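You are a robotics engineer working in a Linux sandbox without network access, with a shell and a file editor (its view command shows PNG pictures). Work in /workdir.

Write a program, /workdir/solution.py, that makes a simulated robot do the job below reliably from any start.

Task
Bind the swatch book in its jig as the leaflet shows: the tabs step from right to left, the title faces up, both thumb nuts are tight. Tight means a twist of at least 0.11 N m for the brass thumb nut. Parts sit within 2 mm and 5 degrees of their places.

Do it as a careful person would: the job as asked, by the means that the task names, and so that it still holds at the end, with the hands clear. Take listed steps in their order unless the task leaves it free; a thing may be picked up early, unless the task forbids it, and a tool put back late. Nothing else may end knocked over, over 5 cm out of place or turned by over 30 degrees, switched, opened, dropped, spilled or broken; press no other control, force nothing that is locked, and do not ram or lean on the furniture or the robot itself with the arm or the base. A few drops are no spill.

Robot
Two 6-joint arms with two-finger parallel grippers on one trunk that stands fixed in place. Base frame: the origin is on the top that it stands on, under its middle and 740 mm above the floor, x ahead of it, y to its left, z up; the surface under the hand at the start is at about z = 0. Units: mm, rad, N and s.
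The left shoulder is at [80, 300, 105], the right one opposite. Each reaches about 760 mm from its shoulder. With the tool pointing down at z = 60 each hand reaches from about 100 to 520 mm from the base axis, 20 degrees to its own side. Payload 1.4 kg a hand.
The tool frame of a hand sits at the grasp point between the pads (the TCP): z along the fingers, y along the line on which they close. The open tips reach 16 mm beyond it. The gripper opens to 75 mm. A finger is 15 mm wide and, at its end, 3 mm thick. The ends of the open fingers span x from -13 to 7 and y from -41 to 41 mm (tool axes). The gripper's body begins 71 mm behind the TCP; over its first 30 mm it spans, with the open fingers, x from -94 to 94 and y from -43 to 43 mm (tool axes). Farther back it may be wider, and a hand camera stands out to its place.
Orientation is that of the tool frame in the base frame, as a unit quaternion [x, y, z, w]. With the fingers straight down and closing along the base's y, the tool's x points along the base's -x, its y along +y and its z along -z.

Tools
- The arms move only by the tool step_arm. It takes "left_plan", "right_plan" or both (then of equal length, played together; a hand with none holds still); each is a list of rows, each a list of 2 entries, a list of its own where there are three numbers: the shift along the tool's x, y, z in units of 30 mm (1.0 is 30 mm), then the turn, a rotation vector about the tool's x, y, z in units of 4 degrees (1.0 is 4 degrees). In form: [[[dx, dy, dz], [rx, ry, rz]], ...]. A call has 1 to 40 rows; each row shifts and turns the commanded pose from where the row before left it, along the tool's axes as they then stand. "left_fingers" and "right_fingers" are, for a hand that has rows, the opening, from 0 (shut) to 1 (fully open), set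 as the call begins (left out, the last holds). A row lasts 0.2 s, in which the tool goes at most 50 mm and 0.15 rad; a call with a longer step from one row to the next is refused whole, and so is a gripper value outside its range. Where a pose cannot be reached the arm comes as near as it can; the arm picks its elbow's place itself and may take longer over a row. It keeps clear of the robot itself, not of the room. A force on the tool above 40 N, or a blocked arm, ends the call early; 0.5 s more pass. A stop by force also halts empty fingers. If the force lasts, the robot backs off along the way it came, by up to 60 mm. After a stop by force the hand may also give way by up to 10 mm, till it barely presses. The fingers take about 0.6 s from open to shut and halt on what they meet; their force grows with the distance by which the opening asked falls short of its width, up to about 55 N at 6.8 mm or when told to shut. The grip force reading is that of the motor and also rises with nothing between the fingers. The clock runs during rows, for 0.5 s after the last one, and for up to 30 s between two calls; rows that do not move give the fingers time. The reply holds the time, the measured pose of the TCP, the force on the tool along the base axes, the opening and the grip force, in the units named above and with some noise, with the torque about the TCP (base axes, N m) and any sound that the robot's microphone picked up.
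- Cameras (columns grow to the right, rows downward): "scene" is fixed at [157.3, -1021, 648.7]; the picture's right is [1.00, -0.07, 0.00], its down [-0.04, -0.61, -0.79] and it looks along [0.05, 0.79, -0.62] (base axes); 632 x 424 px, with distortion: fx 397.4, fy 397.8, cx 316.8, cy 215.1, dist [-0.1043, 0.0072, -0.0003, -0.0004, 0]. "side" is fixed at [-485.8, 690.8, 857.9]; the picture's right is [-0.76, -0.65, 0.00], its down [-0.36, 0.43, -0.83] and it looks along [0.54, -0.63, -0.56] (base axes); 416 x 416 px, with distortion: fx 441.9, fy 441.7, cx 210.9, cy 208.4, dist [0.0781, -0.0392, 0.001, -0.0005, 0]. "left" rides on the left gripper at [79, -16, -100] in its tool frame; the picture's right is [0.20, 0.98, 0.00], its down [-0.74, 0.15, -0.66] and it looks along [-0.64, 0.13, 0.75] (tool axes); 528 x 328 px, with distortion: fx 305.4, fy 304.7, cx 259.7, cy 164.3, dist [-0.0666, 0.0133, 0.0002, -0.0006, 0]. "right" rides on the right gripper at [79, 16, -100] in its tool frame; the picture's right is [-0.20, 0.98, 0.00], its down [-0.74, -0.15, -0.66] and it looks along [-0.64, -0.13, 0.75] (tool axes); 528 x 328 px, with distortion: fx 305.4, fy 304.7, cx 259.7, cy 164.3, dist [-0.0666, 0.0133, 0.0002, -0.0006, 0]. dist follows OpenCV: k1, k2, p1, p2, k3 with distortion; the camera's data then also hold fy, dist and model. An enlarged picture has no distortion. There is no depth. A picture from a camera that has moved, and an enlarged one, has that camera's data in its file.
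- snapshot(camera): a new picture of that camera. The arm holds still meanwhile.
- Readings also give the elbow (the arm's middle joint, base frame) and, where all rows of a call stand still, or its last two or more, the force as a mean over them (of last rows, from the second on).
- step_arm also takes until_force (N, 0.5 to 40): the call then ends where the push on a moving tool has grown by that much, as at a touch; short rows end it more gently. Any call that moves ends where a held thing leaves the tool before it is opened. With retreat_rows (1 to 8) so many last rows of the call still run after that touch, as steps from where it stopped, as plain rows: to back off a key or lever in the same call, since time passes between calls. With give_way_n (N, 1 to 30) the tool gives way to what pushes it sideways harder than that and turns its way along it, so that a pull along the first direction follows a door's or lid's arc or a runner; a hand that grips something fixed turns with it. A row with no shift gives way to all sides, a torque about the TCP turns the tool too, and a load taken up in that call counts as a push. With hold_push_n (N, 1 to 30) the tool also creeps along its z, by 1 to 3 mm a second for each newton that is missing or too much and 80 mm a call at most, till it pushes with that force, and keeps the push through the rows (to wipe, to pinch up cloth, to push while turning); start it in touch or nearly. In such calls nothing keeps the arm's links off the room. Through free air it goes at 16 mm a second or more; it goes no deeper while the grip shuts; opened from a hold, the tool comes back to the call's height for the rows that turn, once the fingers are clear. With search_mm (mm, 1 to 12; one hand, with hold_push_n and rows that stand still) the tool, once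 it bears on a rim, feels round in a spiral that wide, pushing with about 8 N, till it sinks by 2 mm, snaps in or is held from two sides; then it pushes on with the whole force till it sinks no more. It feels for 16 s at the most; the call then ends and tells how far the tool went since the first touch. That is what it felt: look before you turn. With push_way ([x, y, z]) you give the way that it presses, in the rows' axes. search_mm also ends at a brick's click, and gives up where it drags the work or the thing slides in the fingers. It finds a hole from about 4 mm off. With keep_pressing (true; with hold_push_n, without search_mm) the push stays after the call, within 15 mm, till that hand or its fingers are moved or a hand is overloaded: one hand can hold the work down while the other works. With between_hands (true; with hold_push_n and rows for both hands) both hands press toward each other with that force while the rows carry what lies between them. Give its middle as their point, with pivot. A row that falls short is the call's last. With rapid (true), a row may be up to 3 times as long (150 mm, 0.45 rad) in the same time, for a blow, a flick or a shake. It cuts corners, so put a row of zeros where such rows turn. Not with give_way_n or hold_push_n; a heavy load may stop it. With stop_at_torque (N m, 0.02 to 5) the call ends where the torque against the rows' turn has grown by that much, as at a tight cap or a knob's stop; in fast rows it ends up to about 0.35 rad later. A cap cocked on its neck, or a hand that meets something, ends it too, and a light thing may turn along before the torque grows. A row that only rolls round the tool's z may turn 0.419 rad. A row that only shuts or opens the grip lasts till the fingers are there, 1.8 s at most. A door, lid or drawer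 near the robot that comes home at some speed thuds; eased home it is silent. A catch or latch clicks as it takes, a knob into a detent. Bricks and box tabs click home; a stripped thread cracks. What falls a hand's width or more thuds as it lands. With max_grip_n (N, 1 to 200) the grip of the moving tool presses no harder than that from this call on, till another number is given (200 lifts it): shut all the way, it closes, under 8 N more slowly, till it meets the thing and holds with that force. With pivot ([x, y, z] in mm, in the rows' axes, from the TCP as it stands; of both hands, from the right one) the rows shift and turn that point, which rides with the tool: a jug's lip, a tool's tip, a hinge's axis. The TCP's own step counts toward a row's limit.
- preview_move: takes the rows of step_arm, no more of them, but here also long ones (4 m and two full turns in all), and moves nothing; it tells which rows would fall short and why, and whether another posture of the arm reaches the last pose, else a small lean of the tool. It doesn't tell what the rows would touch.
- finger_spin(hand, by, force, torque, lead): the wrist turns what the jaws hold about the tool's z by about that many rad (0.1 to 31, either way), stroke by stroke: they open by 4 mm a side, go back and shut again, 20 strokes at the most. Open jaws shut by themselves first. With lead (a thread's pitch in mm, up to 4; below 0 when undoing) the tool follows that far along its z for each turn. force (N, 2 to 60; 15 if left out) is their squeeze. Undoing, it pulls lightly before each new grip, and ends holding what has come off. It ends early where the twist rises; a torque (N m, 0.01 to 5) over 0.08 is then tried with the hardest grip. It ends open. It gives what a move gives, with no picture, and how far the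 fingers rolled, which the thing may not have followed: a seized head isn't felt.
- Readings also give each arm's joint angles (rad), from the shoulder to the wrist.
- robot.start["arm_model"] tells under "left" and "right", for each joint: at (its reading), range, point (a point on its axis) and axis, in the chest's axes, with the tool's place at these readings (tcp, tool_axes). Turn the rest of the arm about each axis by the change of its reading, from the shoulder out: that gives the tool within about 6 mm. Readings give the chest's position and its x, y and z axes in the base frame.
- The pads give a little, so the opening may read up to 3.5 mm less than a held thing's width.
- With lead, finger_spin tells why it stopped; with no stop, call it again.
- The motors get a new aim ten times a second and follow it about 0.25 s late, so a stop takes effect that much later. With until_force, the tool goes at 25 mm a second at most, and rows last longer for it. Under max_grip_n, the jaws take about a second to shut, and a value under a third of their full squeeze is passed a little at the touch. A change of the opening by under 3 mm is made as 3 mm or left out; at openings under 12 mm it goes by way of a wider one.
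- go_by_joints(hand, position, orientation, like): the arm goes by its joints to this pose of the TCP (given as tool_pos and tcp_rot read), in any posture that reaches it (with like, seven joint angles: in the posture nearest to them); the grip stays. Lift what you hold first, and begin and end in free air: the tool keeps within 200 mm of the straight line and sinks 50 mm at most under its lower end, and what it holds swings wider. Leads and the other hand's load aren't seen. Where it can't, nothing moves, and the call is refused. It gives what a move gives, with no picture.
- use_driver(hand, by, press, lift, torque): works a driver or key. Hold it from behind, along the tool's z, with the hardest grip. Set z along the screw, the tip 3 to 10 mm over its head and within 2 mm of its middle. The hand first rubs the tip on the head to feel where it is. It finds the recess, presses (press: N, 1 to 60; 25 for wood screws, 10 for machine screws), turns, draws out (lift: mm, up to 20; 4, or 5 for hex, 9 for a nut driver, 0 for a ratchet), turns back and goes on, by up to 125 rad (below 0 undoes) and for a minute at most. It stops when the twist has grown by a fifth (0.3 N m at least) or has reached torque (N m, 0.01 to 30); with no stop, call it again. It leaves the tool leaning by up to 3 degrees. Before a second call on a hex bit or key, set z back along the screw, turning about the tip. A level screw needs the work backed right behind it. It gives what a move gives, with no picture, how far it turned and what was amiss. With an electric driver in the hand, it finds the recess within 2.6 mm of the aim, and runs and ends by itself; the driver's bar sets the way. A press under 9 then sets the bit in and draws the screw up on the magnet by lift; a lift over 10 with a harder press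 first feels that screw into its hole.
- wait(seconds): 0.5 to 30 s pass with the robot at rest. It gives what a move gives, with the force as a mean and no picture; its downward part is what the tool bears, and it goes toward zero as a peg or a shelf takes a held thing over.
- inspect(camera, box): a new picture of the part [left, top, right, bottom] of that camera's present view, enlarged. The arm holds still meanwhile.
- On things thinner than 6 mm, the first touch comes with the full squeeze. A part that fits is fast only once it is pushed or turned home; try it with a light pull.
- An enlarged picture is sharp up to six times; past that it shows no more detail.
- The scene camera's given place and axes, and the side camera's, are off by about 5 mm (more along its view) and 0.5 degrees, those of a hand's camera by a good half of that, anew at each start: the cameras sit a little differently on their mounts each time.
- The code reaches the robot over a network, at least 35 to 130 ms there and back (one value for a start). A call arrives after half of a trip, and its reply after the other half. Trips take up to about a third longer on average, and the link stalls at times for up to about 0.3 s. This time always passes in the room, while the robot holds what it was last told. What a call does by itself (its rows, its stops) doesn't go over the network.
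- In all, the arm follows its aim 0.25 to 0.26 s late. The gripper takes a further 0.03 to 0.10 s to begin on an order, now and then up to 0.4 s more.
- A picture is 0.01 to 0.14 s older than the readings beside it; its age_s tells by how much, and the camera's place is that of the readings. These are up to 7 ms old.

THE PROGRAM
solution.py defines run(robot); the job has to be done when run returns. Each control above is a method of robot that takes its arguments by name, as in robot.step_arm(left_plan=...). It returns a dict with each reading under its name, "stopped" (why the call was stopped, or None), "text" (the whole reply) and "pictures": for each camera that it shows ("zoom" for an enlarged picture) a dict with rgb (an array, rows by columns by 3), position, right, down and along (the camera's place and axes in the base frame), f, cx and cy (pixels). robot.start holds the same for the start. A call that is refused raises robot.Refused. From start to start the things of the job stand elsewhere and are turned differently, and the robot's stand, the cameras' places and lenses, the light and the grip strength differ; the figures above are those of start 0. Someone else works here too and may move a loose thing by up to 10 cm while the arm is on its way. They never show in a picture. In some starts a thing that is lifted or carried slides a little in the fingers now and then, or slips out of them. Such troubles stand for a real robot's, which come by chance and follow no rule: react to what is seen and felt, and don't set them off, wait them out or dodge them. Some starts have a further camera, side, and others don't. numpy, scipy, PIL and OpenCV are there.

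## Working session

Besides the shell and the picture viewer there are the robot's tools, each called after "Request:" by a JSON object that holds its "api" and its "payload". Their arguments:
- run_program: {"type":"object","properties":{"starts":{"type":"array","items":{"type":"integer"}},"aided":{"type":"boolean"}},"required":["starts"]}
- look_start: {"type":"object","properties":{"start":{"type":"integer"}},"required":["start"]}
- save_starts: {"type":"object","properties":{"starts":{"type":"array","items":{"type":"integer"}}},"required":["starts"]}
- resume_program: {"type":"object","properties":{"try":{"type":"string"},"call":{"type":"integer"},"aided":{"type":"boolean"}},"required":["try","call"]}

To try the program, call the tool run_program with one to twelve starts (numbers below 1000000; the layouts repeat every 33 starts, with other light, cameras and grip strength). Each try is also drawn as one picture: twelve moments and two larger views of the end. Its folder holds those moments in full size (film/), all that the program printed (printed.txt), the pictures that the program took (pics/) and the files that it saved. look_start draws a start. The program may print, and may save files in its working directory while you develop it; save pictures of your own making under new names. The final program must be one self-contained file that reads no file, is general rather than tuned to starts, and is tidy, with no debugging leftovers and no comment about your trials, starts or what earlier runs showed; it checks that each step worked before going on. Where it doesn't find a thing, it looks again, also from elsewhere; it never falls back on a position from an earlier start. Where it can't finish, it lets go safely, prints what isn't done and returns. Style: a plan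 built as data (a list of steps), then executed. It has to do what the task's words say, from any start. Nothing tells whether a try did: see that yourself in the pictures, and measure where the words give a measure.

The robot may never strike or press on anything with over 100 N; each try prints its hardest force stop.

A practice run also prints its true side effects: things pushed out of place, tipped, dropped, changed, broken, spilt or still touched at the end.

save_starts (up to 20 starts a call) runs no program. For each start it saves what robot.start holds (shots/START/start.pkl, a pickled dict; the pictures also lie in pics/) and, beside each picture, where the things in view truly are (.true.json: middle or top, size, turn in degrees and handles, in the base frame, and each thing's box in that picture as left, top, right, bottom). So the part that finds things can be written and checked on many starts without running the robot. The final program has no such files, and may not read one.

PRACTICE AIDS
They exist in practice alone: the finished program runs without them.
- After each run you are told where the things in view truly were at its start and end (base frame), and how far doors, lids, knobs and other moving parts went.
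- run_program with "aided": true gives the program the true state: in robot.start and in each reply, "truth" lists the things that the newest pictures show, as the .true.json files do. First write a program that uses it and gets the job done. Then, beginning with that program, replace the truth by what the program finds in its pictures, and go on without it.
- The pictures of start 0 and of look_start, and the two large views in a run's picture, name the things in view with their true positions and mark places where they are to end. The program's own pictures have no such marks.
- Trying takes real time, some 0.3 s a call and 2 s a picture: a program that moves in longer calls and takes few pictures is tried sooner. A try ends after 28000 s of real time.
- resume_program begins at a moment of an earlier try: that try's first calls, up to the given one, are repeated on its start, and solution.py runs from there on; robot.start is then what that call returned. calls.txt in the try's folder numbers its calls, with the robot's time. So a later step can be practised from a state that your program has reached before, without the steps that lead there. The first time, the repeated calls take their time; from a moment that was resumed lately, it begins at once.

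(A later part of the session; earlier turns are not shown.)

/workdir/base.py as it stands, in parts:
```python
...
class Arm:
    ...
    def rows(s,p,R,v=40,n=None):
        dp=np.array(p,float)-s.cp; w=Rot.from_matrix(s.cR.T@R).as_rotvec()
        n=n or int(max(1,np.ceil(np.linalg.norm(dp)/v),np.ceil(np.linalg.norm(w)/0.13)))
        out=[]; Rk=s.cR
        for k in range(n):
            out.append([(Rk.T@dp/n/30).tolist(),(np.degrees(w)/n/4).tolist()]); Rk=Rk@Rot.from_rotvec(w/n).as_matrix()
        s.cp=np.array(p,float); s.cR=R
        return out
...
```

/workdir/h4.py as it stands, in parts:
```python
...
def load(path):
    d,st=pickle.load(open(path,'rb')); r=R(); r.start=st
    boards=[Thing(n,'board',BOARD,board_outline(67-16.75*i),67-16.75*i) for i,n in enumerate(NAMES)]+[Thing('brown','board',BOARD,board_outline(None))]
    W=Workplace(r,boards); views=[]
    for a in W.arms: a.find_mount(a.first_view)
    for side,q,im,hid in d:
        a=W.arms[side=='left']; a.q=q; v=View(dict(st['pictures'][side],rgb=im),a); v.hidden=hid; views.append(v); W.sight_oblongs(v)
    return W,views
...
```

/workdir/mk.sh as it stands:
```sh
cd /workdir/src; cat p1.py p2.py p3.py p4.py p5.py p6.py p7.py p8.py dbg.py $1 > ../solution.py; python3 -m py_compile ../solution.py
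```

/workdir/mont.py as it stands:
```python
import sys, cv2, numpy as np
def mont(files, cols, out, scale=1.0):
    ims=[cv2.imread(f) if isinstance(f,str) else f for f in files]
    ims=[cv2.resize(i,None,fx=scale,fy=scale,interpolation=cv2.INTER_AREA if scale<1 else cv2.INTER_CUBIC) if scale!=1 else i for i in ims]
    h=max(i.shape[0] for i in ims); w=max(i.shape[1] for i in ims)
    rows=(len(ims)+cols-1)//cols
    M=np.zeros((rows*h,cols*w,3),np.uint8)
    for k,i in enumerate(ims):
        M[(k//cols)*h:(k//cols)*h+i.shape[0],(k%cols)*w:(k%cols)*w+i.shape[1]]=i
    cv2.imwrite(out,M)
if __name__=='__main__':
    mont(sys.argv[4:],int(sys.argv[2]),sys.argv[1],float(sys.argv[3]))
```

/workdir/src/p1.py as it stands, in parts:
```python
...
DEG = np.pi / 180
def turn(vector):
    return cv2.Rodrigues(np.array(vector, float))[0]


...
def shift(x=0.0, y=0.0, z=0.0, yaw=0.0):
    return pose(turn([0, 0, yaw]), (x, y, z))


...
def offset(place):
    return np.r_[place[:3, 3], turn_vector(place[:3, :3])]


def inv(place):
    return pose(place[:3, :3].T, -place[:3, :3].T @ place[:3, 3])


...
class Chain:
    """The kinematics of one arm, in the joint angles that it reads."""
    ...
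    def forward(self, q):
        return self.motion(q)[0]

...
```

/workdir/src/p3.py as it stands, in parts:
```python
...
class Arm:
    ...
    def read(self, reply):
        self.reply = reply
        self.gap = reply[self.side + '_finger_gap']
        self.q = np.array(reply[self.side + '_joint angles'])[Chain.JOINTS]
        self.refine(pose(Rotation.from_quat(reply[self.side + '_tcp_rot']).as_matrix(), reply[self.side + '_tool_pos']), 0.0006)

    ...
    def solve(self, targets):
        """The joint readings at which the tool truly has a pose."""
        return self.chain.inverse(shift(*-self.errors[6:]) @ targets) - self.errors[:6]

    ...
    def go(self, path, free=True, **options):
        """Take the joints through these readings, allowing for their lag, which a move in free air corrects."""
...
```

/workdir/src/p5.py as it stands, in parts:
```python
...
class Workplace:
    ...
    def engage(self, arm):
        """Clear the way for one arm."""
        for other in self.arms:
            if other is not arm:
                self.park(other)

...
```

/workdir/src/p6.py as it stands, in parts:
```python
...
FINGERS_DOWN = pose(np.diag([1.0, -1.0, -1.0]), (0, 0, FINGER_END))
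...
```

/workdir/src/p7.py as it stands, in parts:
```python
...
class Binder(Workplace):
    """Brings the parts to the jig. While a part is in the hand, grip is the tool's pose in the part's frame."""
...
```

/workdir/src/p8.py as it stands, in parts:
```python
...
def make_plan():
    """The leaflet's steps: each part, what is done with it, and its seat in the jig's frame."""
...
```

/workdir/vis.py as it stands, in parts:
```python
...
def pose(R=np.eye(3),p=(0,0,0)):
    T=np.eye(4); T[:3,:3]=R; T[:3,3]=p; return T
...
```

```bash
cd /workdir; ls src runs/031_start4 | head -50 | tr '\n' ' '; ls shots/3 shots/3/pics | tr '\n' ' '; python3 - <<'EOF'
import pickle,numpy as np
exec(open('/workdir/src/p1.py').read())
np.set_printoptions(precision=2,suppress=True,linewidth=200)
st=pickle.load(open('/workdir/shots/0/start.pkl','rb'))
C=Chain(st,'right'); print(C.points,C.axes,C.zero,C.tool,sep='\n')
for q in ([0.39,-0.32,2.39,1.04,1.58,0.11],[-0.48,-0.21,2.35,1.05,1.57,-0.34],[0.02,-0.23,2.35,0.99,1.56,-0.01],[-0.3,-0.36,2.3,1.15,1.58,-0.17],[0.09,-0.28,2.35,1.02,1.57,0.01],[1.5,0.31,1.66,0.79,1.72,0.39],[1.49,0.39,1.64,0.77,1.69,0.4]):
    T=C.forward(np.array(q)); print(q,T[:3,3],np.linalg.norm(T[:2,3]-C.foot),T[:3,2])
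EOF
```

```text
runs/031_start4: calls.txt ck_0.pkl ck_133.pkl ck_163.pkl ck_192.pkl ck_220.pkl ck_270.pkl ck_300.pkl ck_333.pkl ck_409.pkl ck_423.pkl ck_424.pkl ck_428.pkl ck_432.pkl ck_434.pkl ck_473.pkl ck_477.pkl ck_479.pkl ck_483.pkl ck_82.pkl d000_blackboard.jpg d001_blackboard.jpg d002_jig.jpg d003_jig.jpg d004_jig.jpg d005_blackboard.jpg d006_purpleboard.jpg d007_purpleboard.jpg d008_purpleboard.jpg d009_jig.jpg d010_jig.jpg d011_jig.jpg d012_jig.jpg d013_jig.jpg d014_jig.jpg d015_jig.jpg d016_jig.jpg d017_jig.jpg d018_purpleboard.jpg d019_blueboard.jpg d020_blueboard.jpg d021_blueboard.jpg d022_jig.jpg d023_jig.jpg d024_hold.jpg d025_blueboard.jpg d026_tealboard.jpg d027_tealboard.jpg d028_jig.jpg shots/3: pics start.pkl  shots/3/pics: 000_left.json 000_left.png 000_left.true.json 000_right.json 000_right.png 000_right.true.json 000_scene.json 000_scene.png 000_scene.true.json 000_side.json 000_side.png 000_side.true.json [[  60.  -300.    64.1]
 [  80.  -299.8  105. ]
 [ 193.3 -298.6  343.5]
 [ 444.8 -295.9  362.1]
 [ 484.  -295.6  287.9]
 [ 444.3 -295.4  252.8]]
[[ 0.    0.    1.  ]
 [-0.01  1.    0.  ]
 [-0.01  1.    0.  ]
 [-0.01  1.    0.  ]
 [-1.   -0.01  0.  ]
 [-0.    0.02 -1.  ]]
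[0.01 0.44 1.29 1.41 1.56 0.02]
[[  -1.      0.01   -0.    399.7 ]
 [   0.01    1.      0.02 -292.9 ]
 [   0.      0.02   -1.    122.  ]
 [   0.      0.      0.      1.  ]]
[0.39, -0.32, 2.39, 1.04, 1.58, 0.11] [ 192.51 -241.93   49.44] 144.67883320766632 [ 0.03  0.   -1.  ]
[-0.48, -0.21, 2.35, 1.05, 1.57, -0.34] [ 186.87 -382.42   43.73] 151.29146216547164 [-0.04  0.02 -1.  ]
[0.02, -0.23, 2.35, 0.99, 1.56, -0.01] [ 223.65 -295.34   43.83] 163.7112958439061 [ 0.03  0.01 -1.  ]
[-0.3, -0.36, 2.3, 1.15, 1.58, -0.17] [ 197.02 -351.75   77.53] 146.4664522851091 [ 0.05 -0.02 -1.  ]
[0.09, -0.28, 2.35, 1.02, 1.57, 0.01] [ 218.6  -285.08   51.92] 159.30362328032567 [ 0.05  0.01 -1.  ]
[1.5, 0.31, 1.66, 0.79, 1.72, 0.39] [96.53 99.99 77.75] 401.65933407443896 [ 0.17  0.36 -0.92]
[1.49, 0.39, 1.64, 0.77, 1.69, 0.4] [ 95.75 107.66  53.62] 409.22355183675813 [ 0.15  0.32 -0.94]
```

```bash
cd /workdir && python3 mont.py v/m.png 2 1 shots/4/pics/000_scene.png shots/31/pics/000_scene.png shots/20/pics/000_scene.png shots/0/pics/000_side.png
```

```text
(no output)
```

View /workdir/v/m.png

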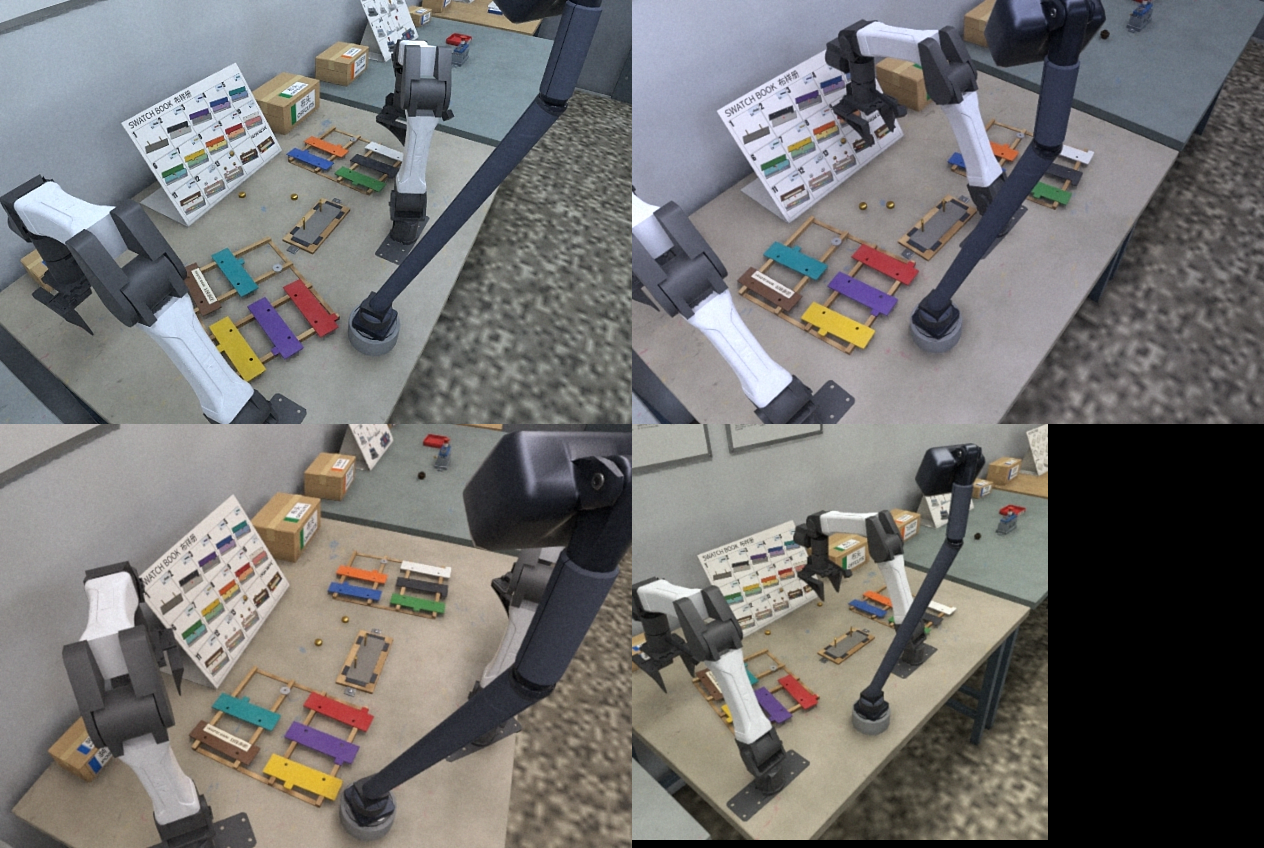

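```bash
cd /workdir && cat > src/e21.py <<'EOF'
def run(robot):
    plan=make_plan(); W=Binder(robot,[s.part for s in plan]); A=W.arms[0]; W.engage(A)
    def P(x,y,z,yaw,tilt):
        b=np.arctan2(A.chain.foot[1]-y,A.chain.foot[0]-x)
        return shift(x,y,z,b+yaw)@pose(turn([0,tilt,0]),(0,0,0))@FINGERS_DOWN
    out=[]
    def ask(tag,poses):
        last=A.chain.forward(A.command); rows=[]
        for p in poses:
            st=offset(inv(last)@p); rows.append([(st[:3]/30).tolist(),(st[3:]/(4*DEG)).tolist()]); last=p
        try: t=robot.preview_move(right_plan=rows)['text']
        except robot.Refused as e: t='REFUSED '+str(e)
        out.append((tag,poses,t)); pickle.dump(out,open('probe.pkl','wb'))
    A.go([A.solve(P(330,-300,120,0,0))])
    for yaw in (-1.9,-1.5,-1.1,-.7,-.35,0,.35,.7,1.1,1.5,1.9):
        for tilt in (-20,-10,0,10,20):
            for z in (0,45,90):
                ask(('base',yaw,tilt,z),[P(60+r,-300,z,yaw,tilt*DEG) for r in range(260,59,-8)])
    A.go([A.solve(P(280,-100,120,0,0))])
    for y in (-170,-120,-70,-20,30,80,130):
        for yaw in (-1.6,-.8,0,.8,1.6):
            for tilt in (0,20):
                for z in (0,80):
                    ask(('mast',y,yaw,tilt,z),[P(x,y,z,yaw,tilt*DEG) for x in range(220,-1,-8)])
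    print(out[80][2][:600])
EOF
sh mk.sh e21.py
```

```text
(no output)
```

Request:
{"api": "run_program", "payload": {"starts": [0]}}

```text
start 0: the program ran to its end; ended at 48 s after 310 calls; force stops 0; side effects: none; picture: runs/032_start0/film.png
truly, at the start (base frame, mm): black swatch board middle [169.0, -523.0, 14.0], turned -177.0 degrees; purple swatch board middle [241.0, 141.0, 14.0], turned 169.0 degrees; blue swatch board middle [349.0, -447.0, 14.0], turned 2.0 degrees; teal swatch board middle [415.0, 94.0, 14.0], turned -10.0 degrees; green swatch board middle [169.0, -437.0, 14.0], turned -179.0 degrees; yellow swatch board middle [257.0, 226.0, 14.0], turned 171.0 degrees; orange swatch board middle [350.0, -533.0, 14.0], turned -1.0 degrees; red swatch board middle [221.0, 45.0, 14.0], turned -13.0 degrees; white swatch board middle [171.0, -621.0, 14.0], turned 0.0 degrees; brown front cover middle [433.0, 184.0, 14.0], turned -13.0 degrees; silver washer middle [350.0, 25.0, 14.0], turned -101.0 degrees; silver washer middle [301.0, -613.0, 14.0], turned -89.0 degrees; brass thumb nut middle [517.0, -100.0, 6.0], turned -174.0 degrees; brass thumb nut middle [510.0, -355.0, 6.0], turned -109.0 degrees; back cover middle [264.0, -220.0, 30.0], turned -90.0 degrees; slatted rest middle [328.0, 118.0, 6.0], turned -101.0 degrees
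truly, at the end (base frame, mm): black swatch board middle [169.0, -523.0, 14.0], turned -177.0 degrees; purple swatch board middle [241.0, 141.0, 14.0], turned 169.0 degrees; blue swatch board middle [349.0, -447.0, 14.0], turned 2.0 degrees; teal swatch board middle [415.0, 94.0, 14.0], turned -10.0 degrees; green swatch board middle [169.0, -437.0, 14.0], turned -179.0 degrees; yellow swatch board middle [257.0, 226.0, 14.0], turned 171.0 degrees; orange swatch board middle [350.0, -533.0, 14.0], turned -1.0 degrees; red swatch board middle [221.0, 45.0, 14.0], turned -13.0 degrees; white swatch board middle [171.0, -621.0, 14.0], turned 0.0 degrees; brown front cover middle [433.0, 184.0, 14.0], turned -13.0 degrees; silver washer middle [350.0, 25.0, 14.0], turned -101.0 degrees; silver washer middle [301.0, -613.0, 14.0], turned -89.0 degrees; brass thumb nut middle [517.0, -100.0, 6.0], turned -174.0 degrees; brass thumb nut middle [510.0, -355.0, 6.0], turned -109.0 degrees; back cover middle [264.0, -220.0, 30.0], turned -90.0 degrees; slatted rest middle [328.0, 118.0, 6.0], turned -101.0 degrees
right hand would fall short: row 24, 25, 26 (row 24: the arm would meet the robot's body; short by 9.0 mm and 0.0 rad; no clear posture reaches the last pose from here)
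```

```bash
cd /workdir && cat > /tmp/a4.py <<'EOF'
import pickle,re,numpy as np
out=pickle.load(open('/workdir/runs/032_start0/probe.pkl','rb'))
from collections import defaultdict
T=defaultdict(list)
for tag,poses,t in out:
    m=re.search(r'\(row (\d+): ([^;]*);',t)
    if 'REFUSED' in t: v='REF'
    elif not m: v='  - '
    else:
        k=int(m.group(1))-1; why=m.group(2); c='B' if 'body' in why else 'J' if 'joint' in why else 'O' if 'other' in why else '?'
        v='%3d%s'%((260-8*k) if tag[0]=='base' else 220-8*k,c)
    T[(tag[0],)+(tag[2:] if tag[0]=='base' else (tag[1],tag[3],tag[4]))].append(v)
for k,v in T.items(): print(k,' '.join(v))
print({re.sub(r'\d+','N',re.search(r'\(row (\d+): ([^;]*);',t).group(2)) for _,_,t in out if '(row' in t})
EOF
python3 /tmp/a4.py
```

```text
('base', -20, 0) 132B 108B  76B  60B  84B 108B 116B 116B  92B 108B 132B
('base', -20, 45) 132B 116B  92B  68B  60B  92B  92B  92B  92B 116B 132B
('base', -20, 90) 116B 100B 100B  84B 260J 260J 260J  84B  92B 100B 116B
('base', -10, 0) 124B 116B 100B  68B 100B 132B 140B 124B 100B 116B 132B
('base', -10, 45) 132B 116B 108B  76B  68B 116B 116B 108B 108B 116B 132B
('base', -10, 90) 116B 100B 100B  84B  68B  76B  76B  84B 100B 100B 116B
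('base', 0, 0) 132B 124B 108B  84B 116B 156B 156B 132B 108B 116B 132B
('base', 0, 45) 132B 124B 116B  84B  76B 140B 140B 116B 116B 124B 132B
('base', 0, 90) 116B 108B 100B  84B  68B  92B  92B  92B 100B 100B 108B
('base', 10, 0) 132B 124B 124B 100B 140B 180B 180B 140B 124B 124B 132B
('base', 10, 45) 124B 124B 124B 100B  84B 164B 164B 116B 124B 124B 124B
('base', 10, 90) 108B 108B 108B  92B  68B 116B 100B  92B 108B 108B 108B
('base', 20, 0) 132B 124B 124B 108B 148B 196B 196B 132B 124B 124B 132B
('base', 20, 45) 124B 124B 132B 108B 132B 188B 188B 124B 132B 124B 124B
('base', 20, 90) 124J 108B 108B  92B  76B 156B 148B  92B 108B 108B 124J
('mast', -170, 0, 0) 132B  76B 156B 132B 148B
('mast', -170, 0, 80)   -    -    -    -    - 
('mast', -170, 20, 0) 148B 108B 212B 148B 140B
('mast', -170, 20, 80)   -    -  164B   -    - 
('mast', -120, 0, 0)   -   28B  68B  60B   - 
('mast', -120, 0, 80)   -    4B  12B  36B   - 
('mast', -120, 20, 0)   -    -  148B   -    - 
('mast', -120, 20, 80)   -    -    -    -    - 
('mast', -70, 0, 0)  52B  76B  92B 116B 108B
('mast', -70, 0, 80)  20B  20B  60B  60B  84B
('mast', -70, 20, 0) 148B  84B  84B  44B  76B
('mast', -70, 20, 80) 108B  20B  44B  12B  44B
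('mast', -20, 0, 0) 100B  84B 100B 124B 124B
('mast', -20, 0, 80)  76B  60B  68B  92B  84B
('mast', -20, 20, 0) 132B 100B 100B 108B  68B
('mast', -20, 20, 80) 108B  60B  68B  68B  44B
('mast', 30, 0, 0)  52B 100B  92B 108B 132B
('mast', 30, 0, 80)  28B  60B  60B  68B  92B
('mast', 30, 20, 0)  76B 164B 100B 100B  84B
('mast', 30, 20, 80)  36B  92B  60B  60B  44B
('mast', 80, 0, 0)  44B  60B  36B  60B 108B
('mast', 80, 0, 80)   -   52B   -    -   76B
('mast', 80, 20, 0)  68B 148B  36B  68B  84B
('mast', 80, 20, 80)  12B 108B   -    4B  36B
('mast', 130, 0, 0)  68B  84B 132B 100O 132B
('mast', 130, 0, 80)   4O 220J 220J 220J  92O
('mast', 130, 20, 0) 100B  76B  60B  44B  52B
('mast', 130, 20, 80) 220J   -    4B   -  220J
{'joint N at its end (N is at the shoulder)', "the arm would meet the robot's body", 'the arm would meet the other arm', 'joint N, N at its end (N is at the shoulder)'}
```

```bash
cd /workdir && ls && ls src && wc -l src/p*.py src/dbg.py && cat mk.sh && cat src/p1*.py src/p2*.py
```

```text
__pycache__
a4.py
a5.py
b1.py
base.py
e1.py
e2.py
e3.py
e4.py
e5.py
f1.py
f2.py
g1.py
g2.py
g3.py
g4.py
g5.py
h1.py
h2.py
h3.py
h4.py
h5.py
h6.py
h7.py
h8.py
h9.py
jigposes0.pkl
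jigposes5.pkl
jigposes8.pkl
lay.py
m.png
mk.sh
mont.py
obs_b.pkl
pics
runs
s1.py
shots
solution.py
src
src_bak1
start0
t1.py
t2.py
t3.py
v
vis.py
dbg.py
e0.py
e10.py
e11.py
e12.py
e13.py
e14.py
e15.py
e16.py
e17.py
e18.py
e19.py
e20.py
e21.py
e6.py
e7.py
e8.py
e9.py
p1.py
p2.py
p3.py
p4.py
p5.py
p6.py
p7.py
p8.py
  136 src/p1.py
  257 src/p2.py
  208 src/p3.py
  167 src/p4.py
  168 src/p5.py
   58 src/p6.py
  338 src/p7.py
   63 src/p8.py
   37 src/dbg.py
 1432 total
cd /workdir/src; cat p1.py p2.py p3.py p4.py p5.py p6.py p7.py p8.py dbg.py $1 > ../solution.py; python3 -m py_compile ../solution.py
"""Bind the swatch book: nine boards, the front cover, two washers and two thumb nuts go on the jig's posts.

Lengths are in mm and angles in rad. A pose is a 4 x 4 matrix. The frame of a part lies in the middle of its
underside; a board's x runs along it and its y points to the edge with the holes, as do the jig's.
"""
from collections import namedtuple

import cv2
import numpy as np
from scipy.spatial.transform import Rotation

# ---------------------------------------------------------------- geometry

DEG = np.pi / 180


def turn(vector):
    return cv2.Rodrigues(np.array(vector, float))[0]


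def turn_vector(matrix):
    return Rotation.from_matrix(matrix).as_rotvec()


def pose(axes, position):
    result = np.eye(4)
    result[:3, :3], result[:3, 3] = axes, position
    return result


def shift(x=0.0, y=0.0, z=0.0, yaw=0.0):
    return pose(turn([0, 0, yaw]), (x, y, z))


def nudge(six):
    """The pose of a small shift and turn, given as six numbers."""
    return pose(turn(six[3:]), six[:3])


def offset(place):
    return np.r_[place[:3, 3], turn_vector(place[:3, :3])]


def inv(place):
    return pose(place[:3, :3].T, -place[:3, :3].T @ place[:3, 3])


def carry(place, points):
    return np.asarray(points, float) @ place[:3, :3].T + place[:3, 3]


def yaw_of(place):
    return np.arctan2(place[1, 0], place[0, 0])


def levelled(place, z=None):
    return shift(place[0, 3], place[1, 3], place[2, 3] if z is None else z, yaw_of(place))


def lean_of(place):
    return np.arccos(np.clip(place[2, 2], -1, 1))


def apart(one, other):
    return np.linalg.norm(one[:2, 3] - other[:2, 3])


def unit(vectors):
    return vectors / (np.linalg.norm(vectors, axis=-1, keepdims=True) + 1e-12)


def box_corners(low, high):
    return np.array([(x, y, z) for x in (low[0], high[0]) for y in (low[1], high[1]) for z in (low[2], high[2])], float)


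class Chain:
    """The kinematics of one arm, in the joint angles that it reads."""

    JOINTS = [0, 1, 3, 4, 5, 6]

    def __init__(self, start, side):
        model = start['arm_model'][side]
        chest = pose(np.array(start['chest axes']).T, start['chest position'])
        self.zero = np.array(model['at'])[self.JOINTS]
        self.limits = np.array(model['range'])[self.JOINTS].T
        self.points = carry(chest, np.array(model['point'])[self.JOINTS])
        self.axes = unit(np.array(model['axis'])[self.JOINTS] @ chest[:3, :3].T)
        self.tool = chest @ pose(Rotation.from_matrix(np.array(model['tool_axes']).T).as_matrix(), model['tcp'])
        self.foot = self.points[0, :2]

    def motion(self, q):
        """The tool's pose, and how it shifts and turns with each joint."""
        axes, points, place = np.empty((6, 3)), np.empty((6, 3)), np.eye(4)
        for i in range(6):
            axes[i], points[i] = place[:3, :3] @ self.axes[i], carry(place, self.points[i])
            bend = turn(self.axes[i] * (q[i] - self.zero[i]))
            place = place @ pose(bend, self.points[i] - bend @ self.points[i])
        place = place @ self.tool
        return place, np.vstack([np.cross(axes, place[:3, 3] - points).T, axes.T])

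    def forward(self, q):
        return self.motion(q)[0]

    def inverse(self, targets):
        """The joint angles, elbow up, for one pose of the tool or for many; NaN where the arm is too short."""
        def flat(vectors, outward):
            return (vectors[..., :2] * outward).sum(-1) + 1j * vectors[..., 2]

        def angles(tool):
            centre = (tool @ np.r_[wrist, 1])[..., :3] - (*self.foot, 0)
            outward = unit(centre[..., :2])
            across = np.stack([-outward[..., 1], outward[..., 0], 0 * outward[..., 0]], -1)
            x, z = tool[..., :3, 0], tool[..., :3, 2]
            swing = unit(np.cross(across, z))
            return (flat(centre, outward), np.arctan2(outward[..., 1], outward[..., 0]), np.angle(-flat(swing, outward)),
                    np.arcsin((z * across).sum(-1)), np.arctan2((x * np.cross(z, swing)).sum(-1), (x * swing).sum(-1)))

        wrist = carry(inv(self.tool), self.points[5] + self.axes[5] * ((self.points[4] - self.points[5]) @ self.axes[5]))
        centre0, *home = angles(self.tool)
        centre, *wanted = angles(targets)
        bearing, pitch, sway, roll = (new - old for new, old in zip(wanted, home))
        shoulder, elbow, hand = flat(self.points[1:4] - (*self.foot, 0), np.array([np.cos(home[0]), np.sin(home[0])]))
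        span = centre + (hand - centre0) * np.exp(1j * pitch) - shoulder
        upper, fore = abs(elbow - shoulder), abs(hand - elbow)
        with np.errstate(invalid='ignore'):
            arm = upper * np.exp(1j * (np.angle(span) + np.arccos((upper ** 2 + abs(span) ** 2 - fore ** 2) / (2 * upper * abs(span)))))
            first, second = np.angle(arm / (elbow - shoulder)), np.angle((span - arm) / (hand - elbow))
        signs = np.sign([self.axes[0, 2], 1, 1, 1, self.axes[4] @ np.cross(self.axes[1], self.tool[:3, 2]), self.axes[5] @ self.tool[:3, 2]])
        q = self.zero + signs * np.stack([bearing, -first, first - second, second - pitch, -sway, roll], -1)
        return (q + np.pi) % (2 * np.pi) - np.pi

    def slack(self, q):
        """How far the joints are from their nearest limit."""
        return np.nan_to_num(np.minimum(q - self.limits[0], self.limits[1] - q).min(-1), nan=-1.0)


# ---------------------------------------------------------------- shapes

BOARD = np.array([150.0, 44.0, 3.0])
HOLES = np.array([[-40.0, 10.0, 0.0], [40.0, 10.0, 0.0]])
HOLE_RADIUS = 3.25
TAB_WIDTH, TAB_DEPTH, TAB_PITCH = 16.0, 12.0, 16.75
WASHER = np.array([22.0, 22.0, 4.0])
NUT = np.array([20.0, 20.0, 12.0])
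POSTS = np.array([[-40.0, 16.0, 51.5], [40.0, 16.0, 51.5]])
BACK_COVER_TOP = 10.5
SLAT_TOP = 12.0
FINGER_END = 16.0


def layer(count):
    """The height of the stack with so many boards on the back cover."""
    return BACK_COVER_TOP + count * BOARD[2]


def line(start, end, count, trim=0.06):
    """Points on an edge, each with the edge's direction there."""
    start, end = np.array(start, float), np.array(end, float)
    along = np.linspace(trim, 1 - trim, count)[:, None]
    return np.c_[start + along * (end - start), np.tile(unit(end - start), (count, 1))]


def arc(centre, radius, count, middle=0.0, span=2 * np.pi):
    angle = middle + span * ((np.arange(count) + 0.5) / count - 0.5)
    cos, sin, zero = np.cos(angle), np.sin(angle), np.zeros(count)
    return np.c_[np.array(centre, float) + radius * np.c_[cos, sin, zero], -sin, cos, zero]


def rim(low, high, eye, step):
    """The outline of a flat box: the top edge of each side, or its bottom edge where the eye sees that side."""
    corners = np.array([(low[0], low[1]), (high[0], low[1]), (high[0], high[1]), (low[0], high[1])], float)
    edges = []
    for start, end in zip(corners, np.roll(corners, -1, 0)):
        way = end - start
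        z = low[2] if (eye[:2] - start) @ (way[1], -way[0]) > 0 else high[2]
        length = np.linalg.norm(way)
        edges.append(line((*start, z), (*end, z), max(2, int(length / step)), 2.5 / length))
    return np.vstack(edges)


def tab_box(tab):
    return (tab - TAB_WIDTH / 2, -BOARD[1] / 2 - TAB_DEPTH, 0), (tab + TAB_WIDTH / 2, -BOARD[1] / 2, BOARD[2])


def plain_outline(eye):
    """What all boards have in common."""
    return np.vstack([rim(BOARD * (-0.5, -0.5, 0), BOARD * (0.5, 0.5, 1), eye, 4)]
                     + [arc(hole + (0, 0, BOARD[2]), HOLE_RADIUS, 16) for hole in HOLES])


def board_outline(tab):
    """A board with its tab at that x, or with None the front cover and its title."""
    def outline(eye):
        if tab is None:
            body = rim(BOARD * (-0.5, -0.5, 0), BOARD * (0.5, 0.5, 1), eye, 4)
            body = body[(body[:, 1] > -21.9) | (np.abs(body[:, 0]) > 58)]
            mark = rim((-55.4, -20.85, BOARD[2]), (55.4, -2.6, BOARD[2]), eye, 3)
        else:
            body = plain_outline(eye)
            body = body[(body[:, 1] > -21.9) | (np.abs(body[:, 0] - tab) > TAB_WIDTH / 2 + 1.5)]
            mark = rim(*tab_box(tab), eye, 3)
            mark = mark[mark[:, 1] < -22.1]
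        return np.vstack([body, mark])
    return outline


def washer_outline(eye):
    return np.vstack([arc((0, 0, WASHER[2]), WASHER[0] / 2, 40), arc((0, 0, WASHER[2]), 2.9, 20)])


def nut_outline(eye):
    """The nut's silhouette, through the middle of its knurl."""
    facing = np.arctan2(eye[1], eye[0])
    flank = 9.95 * unit(np.cross((0, 0, 1), eye))
    return np.vstack([arc((0, 0, 0), 9.65, 36, facing, 2.8), arc((0, 0, 9.6), 9.65, 36, facing + np.pi, 2.8),
                      line(flank, flank + (0, 0, 9.6), 6, 0.15), line(-flank, -flank + (0, 0, 9.6), 6, 0.15)])


def post_outline(eye):
    """The silhouette of a post's end."""
    flank = 2.5 * unit(np.cross((0, 0, 1), eye))
    return np.vstack([arc((0, 0, 49.6), 2.5, 16, np.arctan2(eye[1], eye[0]) + np.pi, 3)]
                     + [line(side + (0, 0, 45), side + (0, 0, 49.4), 8) for side in (flank, -flank)])


def unhidden(edges, eye, low, high):
    """The edge points that a box does not hide from the eye."""
    sight = eye - edges[:, :3]
    sight[np.abs(sight) < 1e-9] = 1e-9
    first, second = (low - edges[:, :3]) / sight, (high - edges[:, :3]) / sight
    enters, leaves = np.minimum(first, second).max(1), np.maximum(first, second).min(1)
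    return edges[(leaves <= np.maximum(enters, 0)) | (enters >= 1)]


def jig_outline(tabs):
    """The parts of the jig that show beside a stack of boards with these tabs."""
    def outline(eye):
        edges = [rim((-95, -45, 8), (95, 45, 8), eye, 5)]
        for post, end in zip(POSTS, (-1, 1)):
            block = rim((75.5, -24, 10.6), (87.6, 24, 10.6), eye, 3)
            edges.append(block[block[:, 0] > 75.6] * (end, 1, 1, end, 1, 1))
            block = rim((40, 28.5, 10.6), (70, 40.5, 10.6), eye, 3)
            edges += [block[block[:, 1] > 28.6] * (end, side, 1, end, side, 1) for side in (-1, 1)]
            across = 2.5 * unit(np.cross((0, 0, 1), eye - post))
            edges += [line(post * (1, 1, 0) + (0, 0, 12) + flank, post - (0, 0, 3) + flank, 16) for flank in (across, -across)]
        edges = np.vstack(edges)
        boxes = [((-75, -16, 0), (75, 28, layer(len(tabs))))] if tabs else []
        boxes += [tab_box(tab) + np.array((0, 6, layer(k))) for k, tab in enumerate(tabs) if tab is not None]
        for low, high in boxes:
            edges = unhidden(edges, eye, np.add(low, (-1.2, -1.2, 0)), np.add(high, (1.2, 1.2, 0.5)))
        return edges
    return outline


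def finger_outline(gap):
    """The ends of both fingers in the tool's frame."""
    one = np.vstack([line((5.83, 2.97, 14), (5.97, 5.69, -2), 12, 0), line((2, 0, 16.26), (-5, 0, 16.26), 6, 0),
                     line((-8.02, 0, 14), (-26.69, 0, -10), 12, 0), line((5.78, 1.4, 16), (5.78, 2.2, 16), 4, 0)])
    one[:, 1] += gap / 2
    return lambda eye: np.vstack([one, one * (1, -1, 1, 1, -1, 1)])


def finger_solids(gap):
    """Convex pieces, in the tool's frame, that cover the fingers and the gripper's body."""
    end = np.array([(6, 0, 16.3), (6, 3, 16), (-7, 0, 16.3), (-7, 3, 16), (6, 0, -3), (6, 6, -3), (-21, 0, -3)], float)
    root = np.array([(6, 0, -3), (6, 6, -3), (-21, 0, -3), (-62, 0, -55), (6, 0, -62), (6, 24, -60), (6, 21, -49),
                     (-62, 14, -62)], float)
    pieces = [(piece + (0, gap / 2, 0)) * (1, side, 1) for piece in (end, root) for side in (-1, 1)]
    return pieces + [box_corners((-90, -45, -75), (8, 45, -68))]


# ---------------------------------------------------------------- pictures and edge fitting

Fit = namedtuple('Fit', 'place change prior spread share count')


def variances(*sigmas):
    return np.diag(np.square(sigmas))


def camera_of(picture):
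    return pose(Rotation.from_matrix(np.c_[picture['right'], picture['down'], picture['along']]).as_matrix(), picture['position'])


class View:
    """One picture with its lens, and a mask of what the hand hides in it."""

    def __init__(self, picture, arm):
        self.arm, self.q = arm, arm.q
        self.image = np.asarray(picture['rgb'], np.float32)
        self.size = np.array(self.image.shape[1::-1])
        self.focal = np.array([picture['f'], picture.get('fy', picture['f'])], float)
        self.centre = np.array([picture['cx'], picture['cy']], float)
        self.lens = np.array(picture.get('dist', np.zeros(5)), float)
        self.hidden = np.zeros(self.image.shape[:2], np.uint8)
        self.yellowness = np.dstack([30 * np.log((self.image[..., 0] + 25) / (self.image[..., 2] + 25))] * 3)

    @property
    def camera(self):
        return self.arm.tool_at(self.q) @ self.arm.mount

    def project(self, points):
        depth = np.maximum(points[..., 2], 1.0)
        x, y = points[..., 0] / depth, points[..., 1] / depth
        square = x * x + y * y
        k1, k2, p1, p2, k3 = self.lens
        bounded = np.minimum(square, 1.5)
        gain = 1 + bounded * (k1 + bounded * (k2 + bounded * k3))
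        return self.centre + self.focal * np.stack([x * gain + 2 * p1 * x * y + p2 * (bounded + 2 * np.minimum(x * x, 1.5)),
                                                    y * gain + 2 * p2 * x * y + p1 * (bounded + 2 * np.minimum(y * y, 1.5))], -1)

    def ground(self, pixels, z):
        """The points at that height of the room that the pixels show."""
        lens = np.array([[self.focal[0], 0, self.centre[0]], [0, self.focal[1], self.centre[1]], [0, 0, 1]])
        flat = cv2.undistortPoints(np.reshape(pixels, (-1, 1, 2)).astype(float), lens, self.lens)[:, 0]
        camera = self.camera
        rays = np.c_[flat, np.ones(len(flat))] @ camera[:3, :3].T
        return camera[:3, 3] + rays * (z - camera[2, 3]) / np.minimum(rays[:, 2:], -0.05)

    def pixels(self, points):
        """Where points of the room show."""
        return self.project(carry(inv(self.camera), points))

    def sample(self, pixels, image=None):
        pixels = np.atleast_3d(pixels.T).T.astype(np.float32)
        return cv2.remap(self.image if image is None else image, pixels[..., 0], pixels[..., 1], cv2.INTER_LINEAR,
                         borderMode=cv2.BORDER_REPLICATE)

    def shows(self, pixels):
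        inside = ((pixels > 2) & (pixels < self.size - 3)).all(-1)
        return inside & (self.sample(pixels, self.hidden).reshape(inside.shape) == 0)

    def hide(self, solids, margin=1.2):
        """Mask convex solids, given by their corners in the camera's frame, with a margin in mm."""
        for corners in solids:
            hull = cv2.convexHull(np.round(np.clip(self.project(corners), -8000, 8000)).astype(np.int32))
            width = 2 + margin * self.focal[0] / max(corners[:, 2].mean(), 100)
            cv2.fillConvexPoly(self.hidden, hull, 255)
            cv2.polylines(self.hidden, [hull], True, 255, int(2 * width))

    def edges_across(self, image, pixels, normals, reach):
        """Along each normal, where the colour steps and how strongly."""
        steps = np.arange(-np.ceil(reach) - 3, np.ceil(reach) + 3.01, 0.5)
        track = pixels[:, None] + steps[None, :, None] * normals[:, None]
        aside = np.c_[-normals[:, 1], normals[:, 0]][:, None]
        profile = sum(self.sample(track + k * aside, image) for k in (-1, 0, 1)) / 3
        taps = np.arange(-4, 5)
        kernel = taps * np.exp(-taps ** 2 / 4.0)
        slope = np.linalg.norm(cv2.filter2D(profile, -1, (2 * kernel / (kernel @ taps)).astype(np.float32)[None]), axis=2)
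        before, here, after = slope[:, 5:-7], slope[:, 6:-6], slope[:, 7:-5]
        peak = (here > before) & (here >= after) & (here > 2.5)
        where = steps[6:-6] + 0.25 * (before - after) / np.minimum(before - 2 * here + after, -1e-6)
        return np.where(peak, where, 1e3), np.where(peak, here, 0)


def fit_outline(view, expected, outline, reaches, doubt, start=None):
    """Move a thing's pose in the camera's frame till its outline lies on the edges that a view shows.

    reaches: how far, in mm, the edges are sought in each round. doubt: the covariance of the expected pose, along
    and about the thing's axes. The result has the new pose, its covariance, and the share and count of the
    outline's visible points that found their edge.
    """
    place, prior = expected if start is None else start, np.linalg.inv(doubt)
    image = view.yellowness if outline in (nut_outline, post_outline) else view.image
    for reach in reaches:
        edges = outline(inv(place)[:3, 3])
        edges = edges[view.shows(view.project(carry(place, edges[:, :3])))]
        if len(edges) < 6:
            return Fit(expected, np.zeros(6), doubt, doubt, 0.0, 0)
        model = edges[:, :3]
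        points = carry(place, model)
        pixels = view.project(points)
        way = unit(view.project(points + 0.1 * edges[:, 3:] @ place[:3, :3].T) - pixels)
        normals = np.c_[-way[:, 1], way[:, 0]]
        scale = view.focal[0] / max(np.median(points[:, 2]), 50)
        wide = max(1.5, reach * scale)
        where, strengths = view.edges_across(image, pixels, normals, wide)
        for _ in range(3):
            points = carry(place, model)
            miss = where - ((view.project(points) - pixels) * normals).sum(1)[:, None]
            best = np.arange(len(miss)), np.argmax(np.minimum(strengths, 15) * np.exp(-2 * (miss / wide) ** 2), 1)
            miss = miss[best]
            weight = np.maximum(0, 1 - (miss / wide) ** 2) ** 2 * np.minimum(strengths[best] / 8, 1)
            weight /= 0.6 ** 2 + (0.2 * scale) ** 2 + (0.1 * wide) ** 2
            slope = normals * view.focal / points[:, 2:]
            slope = np.c_[slope, -(slope * points[:, :2]).sum(1) / points[:, 2]] @ place[:3, :3]
            jacobian = np.c_[slope, np.cross(model, slope)]
            weight_sum = prior + jacobian.T @ (jacobian * weight[:, None])
            pull = jacobian.T @ (weight * np.clip(miss, -wide, wide)) - prior @ offset(inv(expected) @ place)
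            place = place @ nudge(np.linalg.solve(weight_sum, pull))
    found = int((np.abs(miss) < max(0.7, 0.3 * scale)).sum())
    return Fit(place, offset(inv(expected) @ place), doubt, np.linalg.inv(weight_sum), found / len(miss), found)
```

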